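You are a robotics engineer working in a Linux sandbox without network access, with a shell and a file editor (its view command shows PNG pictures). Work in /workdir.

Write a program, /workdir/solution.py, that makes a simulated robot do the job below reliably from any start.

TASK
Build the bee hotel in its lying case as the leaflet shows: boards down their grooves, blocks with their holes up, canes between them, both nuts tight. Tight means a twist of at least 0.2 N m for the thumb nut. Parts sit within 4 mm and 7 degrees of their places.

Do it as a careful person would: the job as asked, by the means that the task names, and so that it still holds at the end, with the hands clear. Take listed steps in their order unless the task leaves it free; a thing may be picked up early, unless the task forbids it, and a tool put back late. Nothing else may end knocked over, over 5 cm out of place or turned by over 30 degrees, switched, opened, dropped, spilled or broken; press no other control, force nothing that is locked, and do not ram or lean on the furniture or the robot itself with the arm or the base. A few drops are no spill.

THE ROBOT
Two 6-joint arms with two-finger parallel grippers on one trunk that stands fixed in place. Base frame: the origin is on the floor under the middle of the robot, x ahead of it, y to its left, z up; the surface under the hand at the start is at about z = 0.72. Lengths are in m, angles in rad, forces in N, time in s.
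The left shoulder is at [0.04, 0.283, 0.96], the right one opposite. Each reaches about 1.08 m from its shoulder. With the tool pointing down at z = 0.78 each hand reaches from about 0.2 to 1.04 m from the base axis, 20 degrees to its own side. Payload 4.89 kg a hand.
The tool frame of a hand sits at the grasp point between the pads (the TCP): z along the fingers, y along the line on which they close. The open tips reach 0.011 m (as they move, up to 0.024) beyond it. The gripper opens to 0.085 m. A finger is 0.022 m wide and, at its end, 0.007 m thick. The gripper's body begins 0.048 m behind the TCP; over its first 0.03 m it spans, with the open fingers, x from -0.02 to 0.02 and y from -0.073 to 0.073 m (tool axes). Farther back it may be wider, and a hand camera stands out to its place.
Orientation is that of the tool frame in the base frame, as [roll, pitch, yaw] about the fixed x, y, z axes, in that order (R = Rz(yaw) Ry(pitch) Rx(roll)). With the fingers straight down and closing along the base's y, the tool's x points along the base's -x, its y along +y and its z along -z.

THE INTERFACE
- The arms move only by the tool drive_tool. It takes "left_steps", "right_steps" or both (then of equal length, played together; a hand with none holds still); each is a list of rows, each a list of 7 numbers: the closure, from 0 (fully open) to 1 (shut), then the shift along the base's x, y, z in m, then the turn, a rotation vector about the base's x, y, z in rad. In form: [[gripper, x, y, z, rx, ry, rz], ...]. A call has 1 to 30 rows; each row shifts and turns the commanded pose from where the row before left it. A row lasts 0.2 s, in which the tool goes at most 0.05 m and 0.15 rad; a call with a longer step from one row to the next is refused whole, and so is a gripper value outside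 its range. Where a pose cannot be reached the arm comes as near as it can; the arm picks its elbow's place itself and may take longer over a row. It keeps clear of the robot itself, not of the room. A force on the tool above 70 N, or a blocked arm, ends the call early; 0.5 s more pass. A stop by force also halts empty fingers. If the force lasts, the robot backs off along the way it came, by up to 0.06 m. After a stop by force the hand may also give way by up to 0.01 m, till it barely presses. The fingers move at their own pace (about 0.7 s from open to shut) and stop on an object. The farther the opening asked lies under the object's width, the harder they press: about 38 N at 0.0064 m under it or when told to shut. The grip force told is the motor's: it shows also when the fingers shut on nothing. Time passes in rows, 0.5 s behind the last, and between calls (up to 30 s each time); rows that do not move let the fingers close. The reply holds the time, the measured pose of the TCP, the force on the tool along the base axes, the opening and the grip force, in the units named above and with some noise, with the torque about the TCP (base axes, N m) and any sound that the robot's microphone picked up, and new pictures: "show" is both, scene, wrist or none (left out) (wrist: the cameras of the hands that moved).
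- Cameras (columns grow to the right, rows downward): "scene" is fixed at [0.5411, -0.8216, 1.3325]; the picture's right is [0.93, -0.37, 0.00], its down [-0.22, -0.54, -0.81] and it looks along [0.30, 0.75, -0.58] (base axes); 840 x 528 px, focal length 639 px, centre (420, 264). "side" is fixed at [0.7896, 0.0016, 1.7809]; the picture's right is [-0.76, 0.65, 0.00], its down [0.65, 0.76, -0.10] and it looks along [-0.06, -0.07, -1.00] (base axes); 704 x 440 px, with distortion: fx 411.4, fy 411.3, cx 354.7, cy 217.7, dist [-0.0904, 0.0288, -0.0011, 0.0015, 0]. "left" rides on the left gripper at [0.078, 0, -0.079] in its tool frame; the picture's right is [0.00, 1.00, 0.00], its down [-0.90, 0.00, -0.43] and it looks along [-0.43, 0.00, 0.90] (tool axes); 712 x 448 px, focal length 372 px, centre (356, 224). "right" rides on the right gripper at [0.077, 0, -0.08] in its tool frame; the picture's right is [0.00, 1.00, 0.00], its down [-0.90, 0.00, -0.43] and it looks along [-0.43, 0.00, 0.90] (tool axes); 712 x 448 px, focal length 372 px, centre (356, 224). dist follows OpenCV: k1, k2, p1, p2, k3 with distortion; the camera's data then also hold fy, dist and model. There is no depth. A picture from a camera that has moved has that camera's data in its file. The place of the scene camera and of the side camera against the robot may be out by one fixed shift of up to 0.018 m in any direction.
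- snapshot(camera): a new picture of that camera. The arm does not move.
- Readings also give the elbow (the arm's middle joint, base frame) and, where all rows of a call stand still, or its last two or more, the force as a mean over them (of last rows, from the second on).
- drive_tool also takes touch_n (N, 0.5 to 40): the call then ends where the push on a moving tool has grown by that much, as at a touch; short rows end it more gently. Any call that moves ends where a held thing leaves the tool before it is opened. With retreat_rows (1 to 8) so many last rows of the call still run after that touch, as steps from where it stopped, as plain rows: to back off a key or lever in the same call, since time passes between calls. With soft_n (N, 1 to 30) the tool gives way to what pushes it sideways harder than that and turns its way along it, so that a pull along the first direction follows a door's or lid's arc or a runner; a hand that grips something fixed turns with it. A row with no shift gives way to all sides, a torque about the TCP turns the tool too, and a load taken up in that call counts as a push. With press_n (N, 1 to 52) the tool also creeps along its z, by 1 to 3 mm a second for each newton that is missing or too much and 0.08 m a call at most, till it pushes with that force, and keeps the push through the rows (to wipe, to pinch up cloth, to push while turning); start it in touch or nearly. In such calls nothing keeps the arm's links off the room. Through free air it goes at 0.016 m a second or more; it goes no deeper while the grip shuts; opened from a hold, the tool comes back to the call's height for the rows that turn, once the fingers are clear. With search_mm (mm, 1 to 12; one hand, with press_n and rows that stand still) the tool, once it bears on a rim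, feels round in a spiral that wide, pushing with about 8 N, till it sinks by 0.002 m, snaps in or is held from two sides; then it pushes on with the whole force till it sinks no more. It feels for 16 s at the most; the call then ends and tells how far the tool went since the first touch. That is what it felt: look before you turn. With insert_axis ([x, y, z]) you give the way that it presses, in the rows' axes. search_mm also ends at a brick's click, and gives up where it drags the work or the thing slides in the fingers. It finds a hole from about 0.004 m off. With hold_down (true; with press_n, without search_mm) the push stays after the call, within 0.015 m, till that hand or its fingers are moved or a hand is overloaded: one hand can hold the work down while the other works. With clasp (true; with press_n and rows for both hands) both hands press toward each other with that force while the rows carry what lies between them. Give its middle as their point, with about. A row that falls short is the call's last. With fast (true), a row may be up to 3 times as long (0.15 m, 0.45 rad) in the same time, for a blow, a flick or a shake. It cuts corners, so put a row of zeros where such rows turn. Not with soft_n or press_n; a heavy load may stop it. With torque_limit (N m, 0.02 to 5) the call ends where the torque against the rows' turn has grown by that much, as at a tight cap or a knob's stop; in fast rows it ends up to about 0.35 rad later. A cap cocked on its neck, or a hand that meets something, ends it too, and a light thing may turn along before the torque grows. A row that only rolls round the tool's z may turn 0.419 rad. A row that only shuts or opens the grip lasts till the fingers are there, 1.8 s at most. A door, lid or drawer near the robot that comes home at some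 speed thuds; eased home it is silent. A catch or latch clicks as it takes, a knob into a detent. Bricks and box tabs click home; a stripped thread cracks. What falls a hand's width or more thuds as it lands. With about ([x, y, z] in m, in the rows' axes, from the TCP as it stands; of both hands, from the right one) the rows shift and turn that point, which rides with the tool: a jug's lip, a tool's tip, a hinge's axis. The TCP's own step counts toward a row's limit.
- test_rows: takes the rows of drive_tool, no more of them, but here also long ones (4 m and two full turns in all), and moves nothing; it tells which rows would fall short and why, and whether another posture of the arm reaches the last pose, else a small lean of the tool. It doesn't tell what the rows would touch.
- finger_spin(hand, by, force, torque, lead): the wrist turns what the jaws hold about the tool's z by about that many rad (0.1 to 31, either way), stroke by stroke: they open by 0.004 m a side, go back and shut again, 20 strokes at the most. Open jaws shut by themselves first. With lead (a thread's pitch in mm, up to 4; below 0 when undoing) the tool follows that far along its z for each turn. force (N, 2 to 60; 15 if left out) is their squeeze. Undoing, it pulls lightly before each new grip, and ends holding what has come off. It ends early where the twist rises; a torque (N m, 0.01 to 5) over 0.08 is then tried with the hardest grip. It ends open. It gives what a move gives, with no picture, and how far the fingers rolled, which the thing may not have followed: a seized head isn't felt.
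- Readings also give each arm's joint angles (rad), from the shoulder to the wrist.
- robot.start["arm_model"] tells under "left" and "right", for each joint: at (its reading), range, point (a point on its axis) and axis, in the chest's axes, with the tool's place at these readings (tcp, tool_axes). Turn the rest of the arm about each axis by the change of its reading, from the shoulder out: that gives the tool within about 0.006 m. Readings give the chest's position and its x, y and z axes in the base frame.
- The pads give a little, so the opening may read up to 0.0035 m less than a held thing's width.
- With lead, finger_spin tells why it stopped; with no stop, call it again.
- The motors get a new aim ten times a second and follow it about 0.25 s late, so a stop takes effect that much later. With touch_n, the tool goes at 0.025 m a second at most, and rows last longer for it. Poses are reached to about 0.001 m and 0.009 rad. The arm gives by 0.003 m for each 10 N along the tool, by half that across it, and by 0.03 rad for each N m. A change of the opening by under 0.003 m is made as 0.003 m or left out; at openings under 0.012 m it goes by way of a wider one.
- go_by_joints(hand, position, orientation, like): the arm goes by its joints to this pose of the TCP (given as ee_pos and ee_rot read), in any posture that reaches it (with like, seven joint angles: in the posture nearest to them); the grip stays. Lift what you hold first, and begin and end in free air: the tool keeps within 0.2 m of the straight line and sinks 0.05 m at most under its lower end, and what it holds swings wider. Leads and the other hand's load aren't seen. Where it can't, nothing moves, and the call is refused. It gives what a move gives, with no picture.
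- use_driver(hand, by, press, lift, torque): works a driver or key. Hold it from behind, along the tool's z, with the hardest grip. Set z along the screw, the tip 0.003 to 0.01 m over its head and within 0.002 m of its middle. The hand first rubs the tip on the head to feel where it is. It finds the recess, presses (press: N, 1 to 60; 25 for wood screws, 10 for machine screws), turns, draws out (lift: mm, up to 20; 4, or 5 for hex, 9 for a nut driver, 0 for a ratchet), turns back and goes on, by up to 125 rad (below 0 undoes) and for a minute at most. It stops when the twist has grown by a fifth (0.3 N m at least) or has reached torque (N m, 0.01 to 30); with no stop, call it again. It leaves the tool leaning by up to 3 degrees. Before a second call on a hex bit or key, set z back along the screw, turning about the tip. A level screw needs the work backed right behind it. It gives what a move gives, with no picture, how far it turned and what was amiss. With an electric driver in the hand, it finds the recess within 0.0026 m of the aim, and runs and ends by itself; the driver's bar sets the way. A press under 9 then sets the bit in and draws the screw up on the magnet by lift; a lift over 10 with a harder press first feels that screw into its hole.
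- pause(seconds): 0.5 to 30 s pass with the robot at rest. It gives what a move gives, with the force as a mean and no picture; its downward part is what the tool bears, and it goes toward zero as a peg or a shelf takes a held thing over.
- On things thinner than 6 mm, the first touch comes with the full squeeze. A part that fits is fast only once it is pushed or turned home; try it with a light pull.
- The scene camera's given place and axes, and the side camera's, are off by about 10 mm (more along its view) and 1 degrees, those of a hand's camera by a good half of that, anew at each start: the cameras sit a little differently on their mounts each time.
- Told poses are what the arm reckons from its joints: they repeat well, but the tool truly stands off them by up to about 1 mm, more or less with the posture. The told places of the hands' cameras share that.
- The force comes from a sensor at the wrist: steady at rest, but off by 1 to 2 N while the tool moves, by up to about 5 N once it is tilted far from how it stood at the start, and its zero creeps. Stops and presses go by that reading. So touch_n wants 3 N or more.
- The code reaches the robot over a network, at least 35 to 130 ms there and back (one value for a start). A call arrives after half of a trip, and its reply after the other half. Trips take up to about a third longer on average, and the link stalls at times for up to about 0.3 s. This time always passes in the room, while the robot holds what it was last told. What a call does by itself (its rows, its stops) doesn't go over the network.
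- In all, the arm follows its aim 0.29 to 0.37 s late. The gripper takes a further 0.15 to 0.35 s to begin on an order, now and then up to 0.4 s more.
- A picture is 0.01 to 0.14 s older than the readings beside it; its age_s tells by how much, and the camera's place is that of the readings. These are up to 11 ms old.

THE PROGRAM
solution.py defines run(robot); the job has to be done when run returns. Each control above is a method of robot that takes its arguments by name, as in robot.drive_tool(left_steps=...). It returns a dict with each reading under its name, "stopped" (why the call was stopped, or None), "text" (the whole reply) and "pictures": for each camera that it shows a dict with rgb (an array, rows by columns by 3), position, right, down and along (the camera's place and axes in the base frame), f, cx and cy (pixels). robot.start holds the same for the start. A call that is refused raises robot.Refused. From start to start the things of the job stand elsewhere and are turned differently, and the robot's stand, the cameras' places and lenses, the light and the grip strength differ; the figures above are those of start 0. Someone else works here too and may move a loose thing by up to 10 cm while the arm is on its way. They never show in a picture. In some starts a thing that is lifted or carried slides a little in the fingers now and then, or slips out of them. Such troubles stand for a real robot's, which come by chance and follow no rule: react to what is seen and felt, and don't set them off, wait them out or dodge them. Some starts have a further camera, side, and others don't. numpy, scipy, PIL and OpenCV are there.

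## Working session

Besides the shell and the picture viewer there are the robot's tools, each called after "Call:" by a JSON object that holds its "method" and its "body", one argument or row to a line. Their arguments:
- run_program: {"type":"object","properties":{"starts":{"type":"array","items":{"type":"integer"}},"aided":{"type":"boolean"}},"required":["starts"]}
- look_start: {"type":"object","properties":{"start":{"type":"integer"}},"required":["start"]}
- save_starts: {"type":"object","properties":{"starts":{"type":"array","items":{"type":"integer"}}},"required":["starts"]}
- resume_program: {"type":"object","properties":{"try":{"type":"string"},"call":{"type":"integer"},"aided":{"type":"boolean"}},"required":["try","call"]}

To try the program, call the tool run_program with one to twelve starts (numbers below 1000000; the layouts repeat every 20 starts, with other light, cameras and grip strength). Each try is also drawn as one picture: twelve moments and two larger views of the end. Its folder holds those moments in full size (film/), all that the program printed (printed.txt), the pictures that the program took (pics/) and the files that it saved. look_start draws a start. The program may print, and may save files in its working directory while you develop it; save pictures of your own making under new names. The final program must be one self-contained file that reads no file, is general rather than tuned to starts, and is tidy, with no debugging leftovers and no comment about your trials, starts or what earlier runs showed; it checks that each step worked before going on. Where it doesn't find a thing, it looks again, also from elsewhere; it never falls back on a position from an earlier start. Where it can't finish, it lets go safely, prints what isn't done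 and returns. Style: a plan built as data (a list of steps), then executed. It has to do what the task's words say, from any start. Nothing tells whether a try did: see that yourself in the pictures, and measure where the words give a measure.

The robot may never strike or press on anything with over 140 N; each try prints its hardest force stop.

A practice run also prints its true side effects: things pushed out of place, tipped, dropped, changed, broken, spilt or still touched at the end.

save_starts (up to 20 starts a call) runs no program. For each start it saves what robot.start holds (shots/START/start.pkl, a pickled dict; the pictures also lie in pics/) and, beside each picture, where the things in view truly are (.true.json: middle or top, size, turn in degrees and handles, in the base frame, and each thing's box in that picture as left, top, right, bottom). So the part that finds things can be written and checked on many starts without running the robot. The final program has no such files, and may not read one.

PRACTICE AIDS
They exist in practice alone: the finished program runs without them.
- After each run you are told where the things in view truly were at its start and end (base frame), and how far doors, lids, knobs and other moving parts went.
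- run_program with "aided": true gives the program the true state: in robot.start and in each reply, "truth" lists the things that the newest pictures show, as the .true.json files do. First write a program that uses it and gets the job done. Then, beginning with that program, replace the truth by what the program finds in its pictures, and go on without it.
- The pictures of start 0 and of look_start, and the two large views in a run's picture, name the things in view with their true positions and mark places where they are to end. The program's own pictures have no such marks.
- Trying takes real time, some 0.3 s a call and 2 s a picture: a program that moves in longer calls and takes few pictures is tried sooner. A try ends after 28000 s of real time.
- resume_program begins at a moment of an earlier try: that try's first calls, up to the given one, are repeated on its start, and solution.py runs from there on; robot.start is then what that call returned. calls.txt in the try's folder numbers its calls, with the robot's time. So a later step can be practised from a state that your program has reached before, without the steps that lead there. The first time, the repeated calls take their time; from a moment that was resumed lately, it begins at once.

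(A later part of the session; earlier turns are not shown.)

```bash
cd /workdir; cat src/20_vision.py src/25_match.py src/40_arm.py
```

```text
# ------------------------------------------------------------------------------------------------
# Pictures and the fitting of shapes to them
# ------------------------------------------------------------------------------------------------
def told_pose(picture):
    u, _, v = np.linalg.svd(np.c_[picture["right"], picture["down"], picture["along"]])
    return frame(u @ v, picture["position"])


class Camera:
    """What is learnt about a hand camera: how far it sits off its told place, and the table's tone in it."""

    def __init__(self):
        self.mount, self.table_tone, self.to_tool = np.zeros(6), np.zeros(3, np.float32), np.eye(4)
        self.centred = False


class View:
    """One picture of a hand camera. Its tones are red over green, green over blue and brightness, as logs."""

    def __init__(self, picture, camera, gap):
        self.f = picture["f"]
        self.centre = np.array([picture["cx"], picture["cy"]]) - 0.5
        self.told = told_pose(picture)
        self.camera, self.tool, self.gap = camera, self.told @ camera.to_tool, gap
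        red, green, blue = cv2.split(np.log(np.asarray(picture["rgb"], np.float32)[..., :3] + 20))
        self.tones = cv2.GaussianBlur(cv2.merge([red - green, green - blue, (red + green + blue) / 3]), (0, 0), 0.7)

    def pose(self, mount=None):
        return self.told @ twist(self.camera.mount if mount is None else mount)

    def project(self, points, camera=None):
        camera = self.pose() if camera is None else camera
        local = (points - camera[:3, 3]) @ camera[:3, :3]
        return local[..., :2] / np.maximum(local[..., 2:], 1e-3) * self.f + self.centre

    def on_level(self, pixels, z):
        """Where the rays of these pixels meet the level z."""
        camera = self.pose()
        rays = (np.asarray(pixels, float) - self.centre) / self.f
        rays = rays @ camera[:3, :2].T + camera[:3, 2]
        return camera[:3, 3] + rays * (z - camera[2, 3]) / np.minimum(rays[..., 2:], -1e-3)

    def inside(self, pixels, border=3):
        height, width = self.tones.shape[:2]
        return ((pixels >= border) & (pixels < [width - border, height - border])).all(-1)

    def clear(self):
        """1 where the picture isn't taken up by the fingers, else 0."""
        mask = np.ones(self.tones.shape[:2], np.float32)
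        eye = self.pose()
        for _, _, corners in finger_shape(round(self.gap, 3)).solids:
            corners = apply(self.tool, corners)
            if ((corners - eye[:3, 3]) @ eye[:3, 2]).min() > 0.005:
                cv2.fillConvexPoly(mask, cv2.convexHull(self.project(corners).astype(np.int32)), 0)
        return mask

    def sees(self, points, things):
        """Which points are in the picture and hidden neither by the things nor by the fingers."""
        eye = self.pose()[:3, 3]
        seen = self.inside(self.project(points))
        for shape, pose in [*things, (finger_shape(round(self.gap, 3)), self.tool)]:
            if seen.any():
                back = inverse(pose)
                seen[seen] = ~shape.hides(apply(back, points[seen]), apply(back, eye))
        return seen

    def tones_at(self, pixels):
        """The tones at these pixels, against that of the table."""
        return sample(self.tones, pixels) - self.camera.table_tone


def sample(image, pixels):
    flat = pixels.reshape(-1, pixels.shape[-2], 2).astype(np.float32)
    values = cv2.remap(image, flat[..., 0], flat[..., 1], cv2.INTER_LINEAR, borderMode=cv2.BORDER_REPLICATE)
    return values.reshape(pixels.shape[:-1] + image.shape[2:])


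class Edges:
    """The edges found in a picture near those that a shape would show at a pose."""

    def __init__(self, view, shape, pose, others, reach):
        points, tangents = shape.outline(apply(inverse(pose), view.pose()[:3, 3]))
        world = apply(pose, points)
        seen = view.sees(world, [(shape, pose), *others])
        self.view, self.points, self.share = view, points[seen], seen.sum() / shape.length
        pixels = view.project(world[seen])
        along = view.project(world[seen] + 1e-4 * tangents[seen] @ pose[:3, :3].T) - pixels
        along /= np.linalg.norm(along, axis=1, keepdims=True) + 1e-9
        self.normals = along[:, ::-1] * [1, -1]
        self.strength, self.offsets, self.targets = np.zeros((3, len(pixels)))
        if not len(pixels):
            return
        steps = np.arange(-reach - 1, reach + 1.01, 0.5)
        across = pixels[:, None] + steps[:, None] * self.normals[:, None]
        profile = sum(sample(view.tones, across + k * along[:, None]) for k in (-1.2, 0, 1.2)) / 3
        slope = np.linalg.norm(profile[:, 2:] - profile[:, :-2], axis=2)
        before, middle, after = slope[:, :-2], slope[:, 1:-1], slope[:, 2:]
        peaks = np.where((middle >= before) & (middle > after), middle, 0)
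        best = (np.sqrt(peaks) * np.exp(-0.5 * (steps[2:-2] / reach) ** 2)).argmax(1)
        at = np.arange(len(best)), best
        shift = 0.25 * (before[at] - after[at]) / np.minimum(before[at] - 2 * middle[at] + after[at], -1e-6)
        self.offsets = steps[2:-2][best] + np.clip(shift, -0.25, 0.25)
        self.targets = (pixels * self.normals).sum(1) + self.offsets
        self.strength = np.clip((peaks[at] - 0.009) / 0.035, 0, 1)

    def misfit(self, pose, mount=None):
        pixels = self.view.project(apply(pose, self.points), self.view.pose(mount))
        return (pixels * self.normals).sum(1) - self.targets

    def support(self):
        """The share of the visible outline that lies on an edge of the picture."""
        if len(self.points) < 12:
            return 0.0
        return float(np.mean(self.strength * np.exp(-0.5 * (self.offsets / 1.0) ** 2)))


def robust_solve(misfit, x, weights, spread, scale):
    """Least squares that disregards outliers; `spread` is how far each unknown may be from zero."""
    x, spread = np.array(x, float), np.asarray(spread, float)
    for _ in range(3):
        residual = misfit(x)
        jacobian = np.stack([(misfit(x + 1e-5 * e) - residual) / 1e-5 for e in np.eye(len(x))], 1)
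        weighted = jacobian.T * weights / (1 + (residual / scale) ** 2) ** 2
        normal = weighted @ jacobian + np.diag(spread ** -2.0)
        x -= np.linalg.solve(normal, weighted @ residual + x / spread ** 2)
    return x


def on_table(pose, x):
    """A pose shifted by x[0], x[1] and turned about the vertical by x[2]."""
    return frame(turn([0, 0, x[2]]) @ pose[:3, :3], pose[:3, 3] + [x[0], x[1], 0])


def fit(shape, pose, views, others=(), reaches=(6, 4, 2.5, 1.5), vary=on_table, spread=(0.02, 0.02, 0.5)):
    """Moves a shape onto the edges of the pictures. Returns its pose, its support and the share seen."""
    x = np.zeros(len(spread))
    for reach in reaches:
        found = [Edges(view, shape, vary(pose, x), others, reach) for view in views]
        weights = np.concatenate([edges.strength for edges in found])
        if len(weights) < 12:
            return pose, 0.0, 0.0
        x = robust_solve(lambda y: np.concatenate([edges.misfit(vary(pose, y)) for edges in found]),
                         x, weights, spread, 0.6 * reach)
    found = [Edges(view, shape, vary(pose, x), others, 2) for view in views]
    shares = np.array([edges.share for edges in found])
    support = np.dot([edges.support() for edges in found], shares) / max(shares.sum(), 1e-6)
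    return vary(pose, x), support, shares.max()


def best_fit(shape, poses, *how, **options):
    """The best supported of the fits that begin at these poses."""
    return max((fit(shape, pose, *how, **options) for pose in poses), key=lambda result: result[1])


def darkness(tones):
    return np.clip((-tones[..., 2] - 0.4) / 0.4, 0, 1)


class TopView:
    """A picture redrawn as seen from above at one height, with the direction of its edges."""

    def __init__(self, view, z, step, centre=None, radius=0.0):
        height, width = view.tones.shape[:2]
        corners = view.on_level([(0, 0), (width, 0), (0, height), (width, height)], z)[:, :2]
        if centre is None:
            centre, radius = view.pose()[:2, 3], 0.42
        low = np.maximum(corners.min(0), np.array(centre[:2]) - radius)
        high = np.maximum(np.minimum(corners.max(0), np.array(centre[:2]) + radius), low + 4 * step)
        self.origin, self.step = low, step
        xs, ys = np.meshgrid(np.arange(low[0], high[0], step), np.arange(low[1], high[1], step))
        pixels = view.project(np.dstack([xs, ys, np.full_like(xs, z)]))
        self.valid = (view.inside(pixels) * sample(view.clear(), pixels)).astype(np.float32)
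        self.tones = view.tones_at(pixels)
        smooth = cv2.GaussianBlur(self.tones, (0, 0), 0.6)
        dx, dy = (cv2.Sobel(smooth, cv2.CV_32F, k, 1 - k) / 8 for k in (1, 0))
        cos, sin = (dx * dx - dy * dy).sum(2), 2 * (dx * dy).sum(2)
        power = np.hypot(cos, sin) + 1e-9
        weight = np.clip((np.sqrt(power) - 0.007) / 0.03, 0, 1) * self.valid / power
        self.edges = [cos * weight, sin * weight]

    def mean_at(self, image, points, weights=1.0):
        """For each cell, the mean of the image over a pattern of points laid around that cell."""
        cells = np.round(points[:, :2] / self.step).astype(int)
        low = np.minimum(cells.min(0), 0)
        kernel = np.zeros((np.maximum(cells.max(0), 0) - low + 1)[::-1], np.float32)
        np.add.at(kernel, tuple((cells - low).T[::-1]), weights / len(points))
        return cv2.filter2D(image, -1, kernel, anchor=tuple(map(int, -low)), borderType=cv2.BORDER_CONSTANT)

    def matches(self, kind, yaws, least):
        """Peaks (score, x, y, yaw) where the outline of a kind's top meets edges, with the right tones inside."""
        top = np.abs(kind.shape.points[:, 2] - kind.level) < 1 * MM
        points, tangents = kind.shape.points[top], kind.shape.tangents[top]
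        likeness = (kind.likeness(self.tones) * self.valid).astype(np.float32)
        dark = darkness(self.tones) * self.valid
        if likeness.sum() * self.step ** 2 < 1e-4:
            return []
        best, best_yaw = np.zeros((2,) + likeness.shape, np.float32)
        for yaw in yaws:
            spin = turn([0, 0, yaw]).T
            normal = 2 * (np.arctan2(tangents[:, 1], tangents[:, 0]) + yaw) + np.pi
            score = (self.mean_at(self.edges[0], points @ spin, np.cos(normal))
                     + self.mean_at(self.edges[1], points @ spin, np.sin(normal)))
            score *= self.mean_at(likeness, kind.face @ spin)
            if len(kind.holes):
                score *= self.mean_at(dark, kind.holes @ spin)
            best_yaw[score > best] = yaw
            best = np.maximum(best, score)
        rows, columns = np.nonzero((best > least) & (best >= cv2.dilate(best, np.ones((9, 9)))))
        return sorted(((best[r, c], *(self.origin + np.array([c, r]) * self.step), best_yaw[r, c])
                       for r, c in zip(rows, columns)), reverse=True)


def tone_match(kind, pose, view, others=()):
    """How well the picture has the tones of a kind's upper face at a pose, from 0 to 1."""
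    match = 1.0
    for points, test in (kind.face, kind.likeness), (kind.holes, darkness):
        world = apply(pose, points + 0.5 * MM * UP)
        world = world[view.sees(world, [(kind.shape, pose), *others])]
        if len(world):
            match *= test(view.tones_at(view.project(world))).mean()
    return match


def judge(kind, pose, views, others=(), **options):
    """Fits a thing to the pictures, starting at a pose. Its quality tells how sure it is that it is there."""
    pose, support, share = fit(kind.shape, pose, views, others, **options)
    tones = max(tone_match(kind, pose, view, others) for view in views)
    return Thing(kind, pose, support * min(1.0, tones / 0.5) * min(1.0, share / 0.4))


def is_table(tones):
    return np.abs(tones[..., :2]).max(-1) < 0.09


def stands_free(thing, view, others):
    """How sure it is, by the table that shows around it, that a thing isn't a drawing or a part of another."""
    points = np.c_[ring(thing.kind.radius + 0.012, 24), np.zeros(24)] + [*thing.position[:2], TABLE]
    points = points[view.sees(points, [thing.solid, *others])]
    return min(1.0, 0.4 + 1.5 * is_table(view.tones_at(view.project(points))).mean()) if len(points) > 3 else 1.0


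def spot(kind, view, centre=None, radius=0.0, others=()):
    """The things of a kind that a picture seems to show, the surest first."""
    step = 0.0016 if kind.radius < 0.06 else 0.0026
    top = TopView(view, TABLE + kind.foot + kind.level, step, centre, radius + kind.radius)
    yaws = np.arange(0, kind.period, 1.8 * step / kind.radius) if kind.period else [0.0]
    found = [judge(kind, flat(x, y, yaw, TABLE + kind.foot), [view], others)
             for _, x, y, yaw in top.matches(kind, yaws, 0.08)[:10]]
    for thing in found if kind is NUT else ():
        thing.quality *= stands_free(thing, view, others)
    return sorted(found, key=lambda thing: -thing.quality)


# ------------------------------------------------------------------------------------------------
# The arms
# ------------------------------------------------------------------------------------------------
FINGERS_DOWN = np.diag([-1.0, 1.0, -1.0])     # the tool's axes with the camera toward the robot


def tool_pose(position, yaw=0.0, lean=(0, 0, 0)):
    return frame(turn(lean) @ turn([0, 0, yaw]) @ FINGERS_DOWN, position)


def lean_and_yaw(tool):
    axis = np.cross(-UP, tool[:3, 2])
    lean = unit(axis) * np.arctan2(np.linalg.norm(axis), -tool[2, 2])
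    return lean, heading(turn(-lean) @ tool[:3, :3] @ FINGERS_DOWN)


class Arm:
    """One arm with its hand and camera. `pose` is the tool's measured pose; the next move counts from `aim`."""

    LINKS = (0.425, 0.3922)       # upper arm and forearm
    WRIST = (0.1333, 0.0997, 0.2422)   # sideways, outward and along the tool
    ROLL_LIMIT = 2.98

    def __init__(self, robot, name):
        self.robot, self.name = robot, name
        self.side = 1 if name == "left" else -1
        self.root = np.array(robot.start["chest position"]) + robot.start["arm_model"][name]["point"][0]
        self.camera = Camera()
        self.opening = OPEN
        self.read(robot.start)
        if name in robot.start["pictures"]:
            self.camera.to_tool = inverse(told_pose(robot.start["pictures"][name])) @ self.pose

    def read(self, reply):
        self.aim = self.pose = frame(Rotation.from_euler("xyz", reply[self.name + "_ee_rot"]).as_matrix(),
                                     reply[self.name + "_ee_pos"])
        self.gap = reply[self.name + "_finger_gap"]
        self.squeeze = reply[self.name + "_grip_force"]
        self.force = np.array(reply[self.name + "_force"])
        self.torque = np.array(reply[self.name + "_wrist_torque"])
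        self.stopped = reply["stopped"]
        self.text = reply["text"]

    def posture(self, tool):
        """For a pose of the tool: the reach left over, the last joint's angle and the forearm's end."""
        sideways, outward, along = self.WRIST
        wrist = tool[:3, 3] - along * tool[:3, 2] - self.root
        bearing = np.arctan2(wrist[1], wrist[0]) + self.side * np.arcsin(
            min(1.0, sideways / np.hypot(wrist[0], wrist[1])))
        left = np.array([-np.sin(bearing), np.cos(bearing), 0.0])
        out = unit(np.cross(tool[:3, 2], left))
        end = wrist - outward * out + self.side * sideways * left
        roll = np.arctan2(np.cross(-out, tool[:3, 0]) @ -tool[:3, 2], -out @ tool[:3, 0])
        return sum(self.LINKS) - np.linalg.norm(end), roll, end + self.root

    def reaches(self, tool):
        spare, roll, _ = self.posture(tool)
        return spare > 0.006 and abs(roll) < self.ROLL_LIMIT

    def within_reach(self, tool):
        """The pose, drawn back toward the shoulder as far as the reach calls for."""
        spare, _, end = self.posture(tool)
        return shifted(tool, unit((end - self.root) * [1, 1, 0]) * 1.1 * min(0.0, spare - 0.007))

    def between(self, start, end, step, turn_step):
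        """Poses from start to end; the hand rolls the way that its last joint allows."""
        (lean0, yaw0), (lean1, yaw1) = lean_and_yaw(start), lean_and_yaw(end)
        roll = self.posture(end)[1] - self.posture(start)[1]
        spin = roll + wrap(yaw1 - yaw0 - roll)
        count = int(np.ceil(max(np.linalg.norm(end[:3, 3] - start[:3, 3]) / step,
                                (abs(spin) + np.linalg.norm(lean1 - lean0)) / turn_step, 1e-3)))
        return [tool_pose(start[:3, 3] + k * (end[:3, 3] - start[:3, 3]), yaw0 + k * spin,
                          lean0 + k * (lean1 - lean0)) for k in np.linspace(0, 1, count + 1)[1:]]

    def drive(self, poses, **options):
        """Takes the tool through these poses, one a row. Returns whether it went all the way."""
        closure = float(np.clip(1 - self.opening / OPEN, 0, 1))
        for first in range(0, len(poses), 30):
            way = [self.aim, *poses[first:first + 30]]
            rows = [[closure, *map(float, b[:3, 3] - a[:3, 3]), *map(float, rotation_between(a, b))]
                    for a, b in zip(way, way[1:])]
            self.read(self.robot.drive_tool(**{self.name + "_steps": rows}, **options))
            if self.stopped or "short" in self.text:
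                return False
            if "press_n" not in options:
                self.aim = way[-1]
        return True

    def trim(self):
        """Lets the next move count from where the tool truly rests. Turns within the wrist's play are let be."""
        rotation = self.aim[:3, :3] if np.linalg.norm(rotation_between(self.aim, self.pose)) < 0.009 else self.pose[:3, :3]
        ahead = np.array([0, 0, 0.05])
        self.aim = frame(rotation, apply(self.pose, ahead) - rotation @ ahead)

    def move(self, *targets, step=0.04, rest=0, **options):
        poses = [self.aim]
        for target in targets:
            poses += self.between(poses[-1], target, step, 0.135)
        return self.drive(poses[1:] + [poses[-1]] * rest, **options)

    def set_fingers(self, opening):
        self.opening = opening
        self.drive([self.aim])

    def spin(self, angle, torque, pitch):
        """Turns what is between the fingers, following its thread. Returns whether it got tight."""
        self.read(self.robot.finger_spin(hand=self.name, by=float(angle), torque=torque, lead=pitch / MM))
        self.opening = self.gap
        return "torque asked for" in self.text

    def look(self):
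        view = View(self.robot.snapshot(camera=self.name)["pictures"][self.name], self.camera, self.gap)
        self.pose = view.tool
        self.trim()
        return view

    def viewpoint(self, point, yaw, height, offset=(0.02, 0.0)):
        """A pose from which the camera sees the point, leaning as far as the reach calls for."""
        upright = tool_pose(point, yaw) @ frame(position=(-offset[0], -offset[1], -height))
        axis = unit(np.cross(-UP, np.array(point) - self.root))
        for angle in np.arange(0, 0.7, 0.03):
            pose = frame(turn(angle * axis), point) @ frame(position=-np.array(point)) @ upright
            if self.posture(pose)[0] > 0.012:
                break
        return pose
```

```bash
cd /workdir; cat src/45_grips.py src/50_bench.py src/55_choice.py
```

```text
# ------------------------------------------------------------------------------------------------
# Grips
# ------------------------------------------------------------------------------------------------
Grip = namedtuple("Grip", "hold width lean cost")     # hold: the tool's pose in the frame of the part


def make_grip(tips, yaw, lean, width, cost=0.0):
    """The fingers' tips at a point of the part, the tool leaning about the line on which they close."""
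    lean, width = np.radians(lean), width * MM
    hold = (flat(tips[0] * MM, tips[1] * MM, yaw, tips[2] * MM) @ frame(turn([0, lean, 0]) @ FINGERS_DOWN)
            @ frame(position=(0, 0, -tip_reach(width))))
    return Grip(hold, width, abs(lean), 4 * abs(lean) + cost)


def board_grips(thickness, offsets):
    """Grips at some offsets toward the camera's side, the first being that from which it sees the board best."""
    return [make_grip((-x * np.cos(yaw), 0, 28 - abs(lean) / 8), yaw, lean, thickness, abs(x - offsets[0]) / 30)
            for x in offsets for yaw in (0, np.pi) for lean in range(-35, 36, 5)]


SMALL_LEANS = (0, -8, 8, -16, 16, -24, 24, -32, 32)
BLOCK_GRIPS = [make_grip((0, 0, 52 - abs(lean) / 3), yaw, lean, width)
               for yaw, width in ((np.pi / 2, 49), (0, 37.6)) for lean in SMALL_LEANS]
GRIPS = {
    SHELF: board_grips(12, (20, 45, 60, 0, -20, -45)),
    DIVIDER: board_grips(8, (-6, -16, 6, 18)),
    TIMBER: BLOCK_GRIPS,
    CLAY: BLOCK_GRIPS,
    CANE: [make_grip((0, 0, 56 - abs(lean) / 3), 0, lean, 24.5) for lean in SMALL_LEANS],
    GABLE: [make_grip((0, 2, 11 + abs(lean) / 6), yaw, lean, width)
            for yaw, width in ((0, 12), (np.pi, 12), (np.pi / 2, 28), (-np.pi / 2, 28)) for lean in SMALL_LEANS],
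    NUT: [make_grip((0, 0, 11 + abs(lean) / 8), 0, lean, 26) for lean in SMALL_LEANS],
}


@lru_cache(None)
def hand_points(gap):
    """Points on the outside of the fingers, the gripper's body and its cameras, in the tool frame."""
    half, tip = gap / 2 / MM, tip_reach(gap) / MM
    rows = [(11, half, tip), (11, half + 3.5, tip), (11, half + 7, tip), (11, half + 10, tip - 3),
            (11, half + 13, tip - 6), (11, half + 13, tip - 18), (11, half + 14, tip - 30),
            (14, half + 27, tip - 42), (17, half + 33, tip - 56), (20, 15, -48), (20, 45, -48), (20, 70, -62),
            (40, 40, -90), (40, 0, -90)]
    points = [(x, side * y, z) for width, y, z in rows for x in np.linspace(-width, width, 5) for side in (-1, 1)]
    points += [(x, y, z) for x, z in ((65, -80), (84, -72), (104, -82), (-58, -80)) for y in (-22, 0, 22)]
    return np.array(points) * MM


def clearance(tool, gap, things):
    """How far the hand stays from the table and from the things."""
    points = apply(tool, hand_points(round(gap, 4)))
    least = 5 * (points[:, 2].min() - TABLE)
    for thing in things:
        if np.linalg.norm(thing.position - tool[:3, 3]) < thing.kind.radius + 0.17:
            least = min(least, thing.kind.shape.distance(apply(inverse(thing.pose), points)).min())
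    return least


def alike(kind, pose):
    """The poses at which a thing of this kind takes up the same room as at this one."""
    return [pose @ flat(0, 0, yaw) for yaw in np.arange(0, 6.28, kind.period or np.pi / 12)]


# ------------------------------------------------------------------------------------------------
# What is known about the table
# ------------------------------------------------------------------------------------------------
FAINT, SURE, PLAIN = 0.42, 0.55, 0.78     # grades of the quality with which a thing is seen
RISES = np.linspace(-0.027, 0.027, 19)    # how much too high or too low an uncalibrated camera may sit


def freely(pose, x):
    return pose @ twist(x)


def overlap(a, b):
    """Whether two things would stand in each other's place."""
    points = apply(inverse(b.pose) @ a.pose, a.kind.face)
    points[:, 2] = 4 * MM
    return b.kind.shape.distance(points).min() < 1 * MM


def footprint_gap(thing, others):
    """About how far the others stand from a thing."""
    corners = [apply(other.pose, solid[2]) for other in others for solid in other.kind.shape.solids]
    points = apply(inverse(thing.pose), np.concatenate(corners))
    points[:, 2] = 4 * MM
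    return thing.kind.shape.distance(points).min()


def sight_case(case, view, rises):
    """The case's edges in a picture of a camera that may sit too high or too low by one of `rises`, or None."""
    top = TopView(view, TABLE + CASE.level, 0.002, case[:3, 3], 0.26)
    found = top.matches(CASE, heading(case) + np.radians(np.arange(-6, 7, 1.5)), 0.1)
    starts = []
    for pose in [case, *(flat(x, y, yaw, TABLE) for _, x, y, yaw in found[:1])]:
        ray = apply(pose, [0, 0.183, CASE.level]) - view.pose()[:3, 3]
        starts += [shifted(pose, ray * rise / ray[2]) for rise in rises]
    pose = best_fit(CASE.shape, starts, [view], (), (6, 4, 2.5), freely, [0.01] * 6)[0]
    pose, support, share = fit(CASE.shape, pose, [view], (), (3, 2, 1.5), freely, [0.01] * 3 + [0.03] * 3)
    return Edges(view, CASE.shape, pose, (), 1.5) if support > 0.72 and share > 0.3 else None


def calibrate(camera, case, views):
    """Finds how the camera sits on its mount from pictures of the case. Returns the case's pose and the support."""
    def adjusted(sightings, scales):
        x = np.r_[camera.mount, 0, 0, 0]
        for scale in scales:
            x = robust_solve(lambda y: np.concatenate([e.misfit(on_table(case, y[6:]), y[:6]) for e in sightings]), x,
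                             np.concatenate([e.strength for e in sightings]), [0.01] * 5 + [0.02] * 3 + [0.1], scale)
        camera.mount = x[:6]
        return on_table(case, x[6:])

    sighted = {}
    for view in views * 2:
        if view not in sighted:
            edges = sight_case(case, view, [0] if sighted else RISES)
            if edges is not None:
                sighted[view] = edges
                case = adjusted(sighted.values(), (100, 10, 2))
    if len(sighted) < 4:
        return case, 0.0
    for reach in 3, 2, 1.5:
        sightings = [Edges(view, CASE.shape, case, (), reach) for view in views]
        case = adjusted(sightings, [0.6 * reach])
    return case, sorted(edges.support() for edges in sightings)[1]


def table_tone(views):
    points = np.array([(x, y, TABLE) for x in np.arange(0.48, 0.85, 0.01) for y in np.arange(-0.55, 0.33, 0.01)])
    pixels = [view.project(points) for view in views]
    return np.median(np.concatenate([sample(view.tones, p[view.inside(p)]) for view, p in zip(views, pixels)]), 0)


def table_side(views, side):
    """How far out the table's top is seen to go on the left (side 1) or on the right (side -1)."""
    xs = np.arange(0.5, 0.95, 0.01)
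    for y in np.arange(0.3, 0.8, 0.005):
        points, likeness = np.c_[xs, np.full_like(xs, side * y), np.full_like(xs, TABLE)], []
        for view in views:
            pixels = view.project(points[view.sees(points, [])])
            if len(pixels):
                likeness.extend(is_table(view.tones_at(pixels)))
        if len(likeness) < 10 or np.mean(likeness) < 0.3:
            break
    return side * y


class Bench:
    """The case, the parts built into it (posed in its frame) and the things that stand about."""

    def __init__(self):
        self.case, self.rack = None, None
        self.loose, self.built = [], {}
        self.sides = [-0.6, 0.35]
        self.lost, self.hints = None, []      # a part that went missing; what may be parts but wasn't seen well

    def contents(self):
        return [Thing(part.kind, self.case.pose @ part.pose) for part in self.built.values()]

    def things(self, *but):
        known = [self.case, self.rack, *self.loose, *self.contents()]
        return [thing for thing in known if thing is not None and thing not in but]

    def solids(self, *but):
        return [thing.solid for thing in self.things(self.rack, *but)]

    def in_rack(self):
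        return [thing for thing in self.loose if thing.position[2] > TABLE + 0.003]

    def carry_height(self):
        """The height at which a carried part's foot passes over everything."""
        return max(thing.position[2] + thing.kind.height for thing in self.things()) + 0.012

    def on_table(self, position, margin=0.0):
        return 0.3 + margin < position[0] < 1.12 and self.sides[0] + margin < position[1] < self.sides[1] - margin

    def missing(self, kind):
        return COUNTS[kind] - sum(thing.kind is kind for thing in self.things())

    def take_stock(self, kind, views, centre=None, radius=0.0):
        """Notes the things of a kind that the pictures show and that are not known yet. Returns them.

        A thing without holes to tell it by, that only one picture shows and not plainly, is kept as a hint.
        """
        sightings = [[thing for thing in spot(kind, view, centre, radius, self.solids()) if thing.quality > FAINT]
                     for view in views]
        earlier, self.hints, new = [hint for hint in self.hints if hint.kind is kind], [], []
        for thing in sorted(sum(sightings, []), key=lambda thing: -thing.quality):
            if (self.missing(kind) and self.on_table(thing.position, -0.03)
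                    and not any(overlap(thing, other) for other in self.things(self.rack) + self.hints)):
                witnesses = sum(any(np.linalg.norm(other.position - thing.position) < 0.006
                                    and (other.quality > SURE or other in earlier) for other in found)
                                for found in [*sightings, earlier])
                if thing.quality > (SURE if witnesses > 1 or len(kind.holes) else PLAIN):
                    self.loose.append(thing)
                    new.append(thing)
                else:
                    self.hints.append(thing)
        return new

    def find_case(self, views):
        """Finds the case in pictures of a camera that needn't be calibrated yet."""
        found = [(thing, view) for view in views for thing in spot(CASE, view)[:3]]
        for thing, view in sorted(found, key=lambda pair: -pair[0].quality)[:8]:
            if sight_case(thing.pose, view, RISES) is not None:
                self.case = thing
                return True
        return False

    def track_case(self, view, held=()):
        """Brings the case's pose up to date from a close picture. Returns whether it was seen."""
        known = flat(*self.case.position[:2], heading(self.case.pose), TABLE)
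        held = [thing.solid for thing in held]

        def starts():
            yield [known]
            yield [known @ flat(x * MM + 0.09 * yaw, y * MM, yaw) for x in (-8, -4, 0, 4, 8) for y in (-8, -4, 0, 4, 8)
                   for yaw in (-0.05, 0, 0.05)]
            yield [known, *(thing.pose for thing in spot(CASE, view, known[:3, 3], 0.13, held)[:3])]

        others = held + self.solids(self.case)
        for poses in starts():
            pose = best_fit(CASE.shape, poses, [view], others, (8, 5, 3))[0]
            pose, support, share = fit(CASE.shape, pose, [view], others, (3, 2, 1.5), freely,
                                       [0.005] * 2 + [0.0005] * 3 + [0.05])
            if support > SURE + 0.07 and share > 0.15:
                self.case = Thing(CASE, pose, support)
                return True
        self.case.quality = 0.0
        return False

    def track(self, thing, view):
        """Brings a loose thing's pose up to date. One that isn't in its place is forgotten and looked for nearby."""
        others, spread = self.solids(thing), (0.02, 0.02, 0.5 if thing.kind.period else 1e-4)
        starts = [thing.pose @ flat(x * MM, y * MM)
                  for x, y in ((0, 0), (0, 2), (0, -2), (0, 4.5), (0, -4.5), (3.5, 0), (-3.5, 0))]
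        pose = best_fit(thing.kind.shape, starts, [view], others, (4, 3, 2), spread=spread)[0]
        pose, support, share = fit(thing.kind.shape, pose, [view], others, (5, 3, 2), spread=spread)
        if support > SURE and share > 0.2:
            thing.pose, thing.quality = pose, support
            return True
        self.loose.remove(thing)
        if not self.take_stock(thing.kind, [view], thing.position, 0.14):
            self.lost = thing
        return False

    def height_of(self, label, view):
        """How far above its seat a picture seems to show a built part; infinite if it doesn't show it there."""
        part = self.built[label]
        seat = self.case.pose @ part.pose
        others = [(other.kind.shape, self.case.pose @ other.pose) for other in self.built.values() if other is not part]
        slack = {NUT: 1e-5, CANE: 0.0006}.get(part.kind, 0.0003)
        found = [judge(part.kind, raised(seat, height * MM), [view], [self.case.solid, *others],
                       reaches=(3, 2, 1.5), vary=freely, spread=[slack, slack, 0.003, 1e-5, 1e-5, 30 * slack])
                 for height in (0, 3, 6, 10, 14, 19, 25, 32, 40, 50)]
        best = max(found, key=lambda thing: thing.quality)
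        self.dev = [round(thing.quality, 2) for thing in found], (inverse(seat) @ best.pose)
        return (inverse(seat) @ best.pose)[2, 3] if best.quality > 0.3 else np.inf


# ------------------------------------------------------------------------------------------------
# Choosing the arm, the grip and the way round
# ------------------------------------------------------------------------------------------------
PARKING = {"left": (0.4, 0.2, 1.0), "right": (0.45, -0.45, 1.0)}
Choice = namedtuple("Choice", "cost arm thing grip pick place")
NO_CHOICE = Choice(np.inf, *[None] * 5)


def first(option):
    return option[0]


class Chooser:
    """Weighs the ways to take a thing and to put it somewhere. A way that won't do costs infinitely much."""

    def __init__(self, arms, bench):
        self.arms, self.bench = arms, bench

    def effort(self, arm, tool, lift):
        """How awkward a pose is for an arm, with the way up from it."""
        cost = 0.0
        for pose in tool, raised(tool, lift):
            spare, roll, forearm = arm.posture(pose)
            if not arm.reaches(pose) or arm.side * (forearm[1] - self.bench.sides[arm.side > 0]) > 0:
                return np.inf
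            cost += 0.02 * roll ** 2 + max(0.0, 0.02 - spare) * 10
        way, other = (tool[:3, 3] - arm.root)[:2], (PARKING["right" if arm.side > 0 else "left"] - arm.root)[:2]
        return cost if np.linalg.norm(other - way * np.clip(other @ way / (way @ way), 0, 1)) > 0.21 else np.inf

    def viewpoints(self, point):
        """Arms and poses for looks at a place from different sides, the easiest first."""
        point, chosen = np.array([min(point[0], 0.9), point[1], TABLE + 0.04]), []
        options = [(arm, yaw, arm.viewpoint(point, yaw, 0.14, (0.03, 0.0)))
                   for arm in self.arms for yaw in np.arange(-3, 3.1, 0.5)]
        costs = [self.effort(arm, pose, 0.0) - arm.side * point[1] for arm, _, pose in options]
        for cost, (arm, yaw, pose) in sorted(zip(costs, options), key=first):
            if cost < np.inf and all(abs(wrap(yaw - other[1])) > 1.6 for other in chosen):
                chosen.append((arm, yaw, pose))
        return [(arm, pose) for arm, _, pose in chosen]

    def best_pick(self, arm, thing, grip, others):
        """The cost of taking a thing from among the others, and the one of its like poses that the grip goes with."""
        options = [(np.inf, None)]
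        for pose in alike(thing.kind, thing.pose):
            tool = pose @ grip.hold
            cost = self.effort(arm, tool, 0.025)
            if cost < np.inf:
                room = clearance(tool, grip.width + 0.016, others)
                options.append((cost + max(0.0, 0.012 - room) * 60 if room > 0.002 else np.inf, pose))
        return min(options, key=first)

    def drop_height(self, tool, grip, most=0.013):
        """How far above its seat a part has to be let go for the fingers to stay clear."""
        things = [self.bench.case, *self.bench.contents()]
        for height in np.arange(0, most + 0.0005, 0.001):
            if min(clearance(raised(tool, height), grip.width + more, things) for more in (0, 0.006)) > 0.0008:
                return height
        return np.inf

    def best_place(self, arm, kind, grip, seat):
        options = [(np.inf, None)]
        for pose in alike(kind, seat):
            tool = self.bench.case.pose @ pose @ grip.hold
            cost = self.effort(arm, tool, self.bench.carry_height() - TABLE - pose[2, 3])
            if cost < np.inf:
                options.append((cost + 50 * self.drop_height(tool, grip, 0.013 * (kind is CANE)), pose))
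        return min(options, key=first)

    def at_seat(self, step):
        """The arm and the tool's pose with which a part that is in its seat would be held."""
        grip = min(filter(step.suits, GRIPS[step.kind]), key=lambda grip: grip.cost)
        options = [(*self.best_place(arm, step.kind, grip, step.seat), arm) for arm in self.arms]
        cost, place, arm = min(options, key=lambda option: option[0] + np.linalg.norm(option[2].pose[:3, 3] - self.bench.case.position))
        return (arm, self.bench.case.pose @ place @ grip.hold) if cost < np.inf else (None, None)

    def to_seat(self, step, things, but=()):
        """The easiest way to take one of the things to the step's seat. Things on the left are used up first."""
        best = NO_CHOICE
        for grip in sorted(filter(step.suits, GRIPS[step.kind]), key=lambda grip: grip.cost):
            for arm in self.arms:
                if grip.cost - 1 > best.cost:
                    return best
                place_cost, place = self.best_place(arm, step.kind, grip, step.seat)
                for thing in things if place_cost < np.inf else ():
                    pick_cost, pick = self.best_pick(arm, thing, grip, self.bench.things(thing, *but))
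                    cost = grip.cost + place_cost + pick_cost - 2 * thing.position[1]
                    if cost < best.cost:
                        best = Choice(cost, arm, thing, grip, pick, place)
        return best

    def to_lift(self, things):
        """The easiest way to take up one of the things."""
        best = NO_CHOICE
        for thing in things:
            for grip in sorted(GRIPS[thing.kind], key=lambda grip: grip.cost):
                for arm in self.arms if grip.cost < best.cost else ():
                    cost, pick = self.best_pick(arm, thing, grip, self.bench.things(thing))
                    if grip.cost + cost < best.cost:
                        best = Choice(grip.cost + cost, arm, thing, grip, pick, None)
        return best

    def free_place(self, arm, kind, grip, step=None):
        """A pose on the bare table at which this arm can put a part down, and from which the step can be done."""
        others, options = self.bench.things(), []
        for x in np.arange(0.5, 0.81, 0.03):
            for y in np.arange(-0.42, 0.28, 0.03):
                point = np.array([(x, y, TABLE + 0.004)])
                room = min(thing.kind.shape.distance(apply(inverse(thing.pose), point))[0] for thing in others)
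                cost = np.hypot(x - 0.6, y - 0.03 * arm.side) + 8 * max(0.0, kind.radius + 0.06 - room)
                if room > kind.radius + 0.012:
                    options.append((cost, x, y))
        for _, x, y in sorted(options)[:25]:
            poses = [flat(x, y, yaw, TABLE) for yaw in np.arange(0, 6.28, np.pi / 6)]
            ways = sorted(((self.effort(arm, pose @ grip.hold, 0.09), pose) for pose in poses
                           if clearance(pose @ grip.hold, grip.width + 0.016, others) > 0.006), key=first)
            for cost, pose in ways[:6]:
                if cost < np.inf and (step is None or self.to_seat(step, [Thing(kind, pose)]).cost < np.inf):
                    return pose
        return None

    def rack_motion(self, step, handle):
        """A small shift and turn of the rack, by the board `handle`, after which the step can be done."""
        bench, boards = self.bench, self.bench.in_rack()
        toward = -np.sign(bench.rack.pose[0, 1]) * bench.rack.pose[:3, 1]
        middle = apply(bench.rack.pose, (0, -0.024, 0))
        best, others = (np.inf, None), bench.things(bench.rack, *boards)
        for distance in 0.0, 0.012, 0.024, 0.036:
            for angle in 0.0, -0.12, 0.12, -0.24, 0.24, -0.36, 0.36:
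                motion = frame(turn(angle * UP), middle + distance * toward) @ frame(position=-middle)
                room = footprint_gap(Thing(RACK, motion @ bench.rack.pose), others)
                if room > 0.003 and handle.arm.reaches(motion @ handle.pick @ handle.grip.hold):
                    moved = [Thing(board.kind, motion @ board.pose) for board in boards if board.kind is step.kind]
                    cost = self.to_seat(step, moved, [bench.rack, *boards]).cost
                    best = min(best, (cost + 20 * distance + abs(angle) + max(0, 0.012 - room) * 80, motion), key=first)
        return best[1]
```

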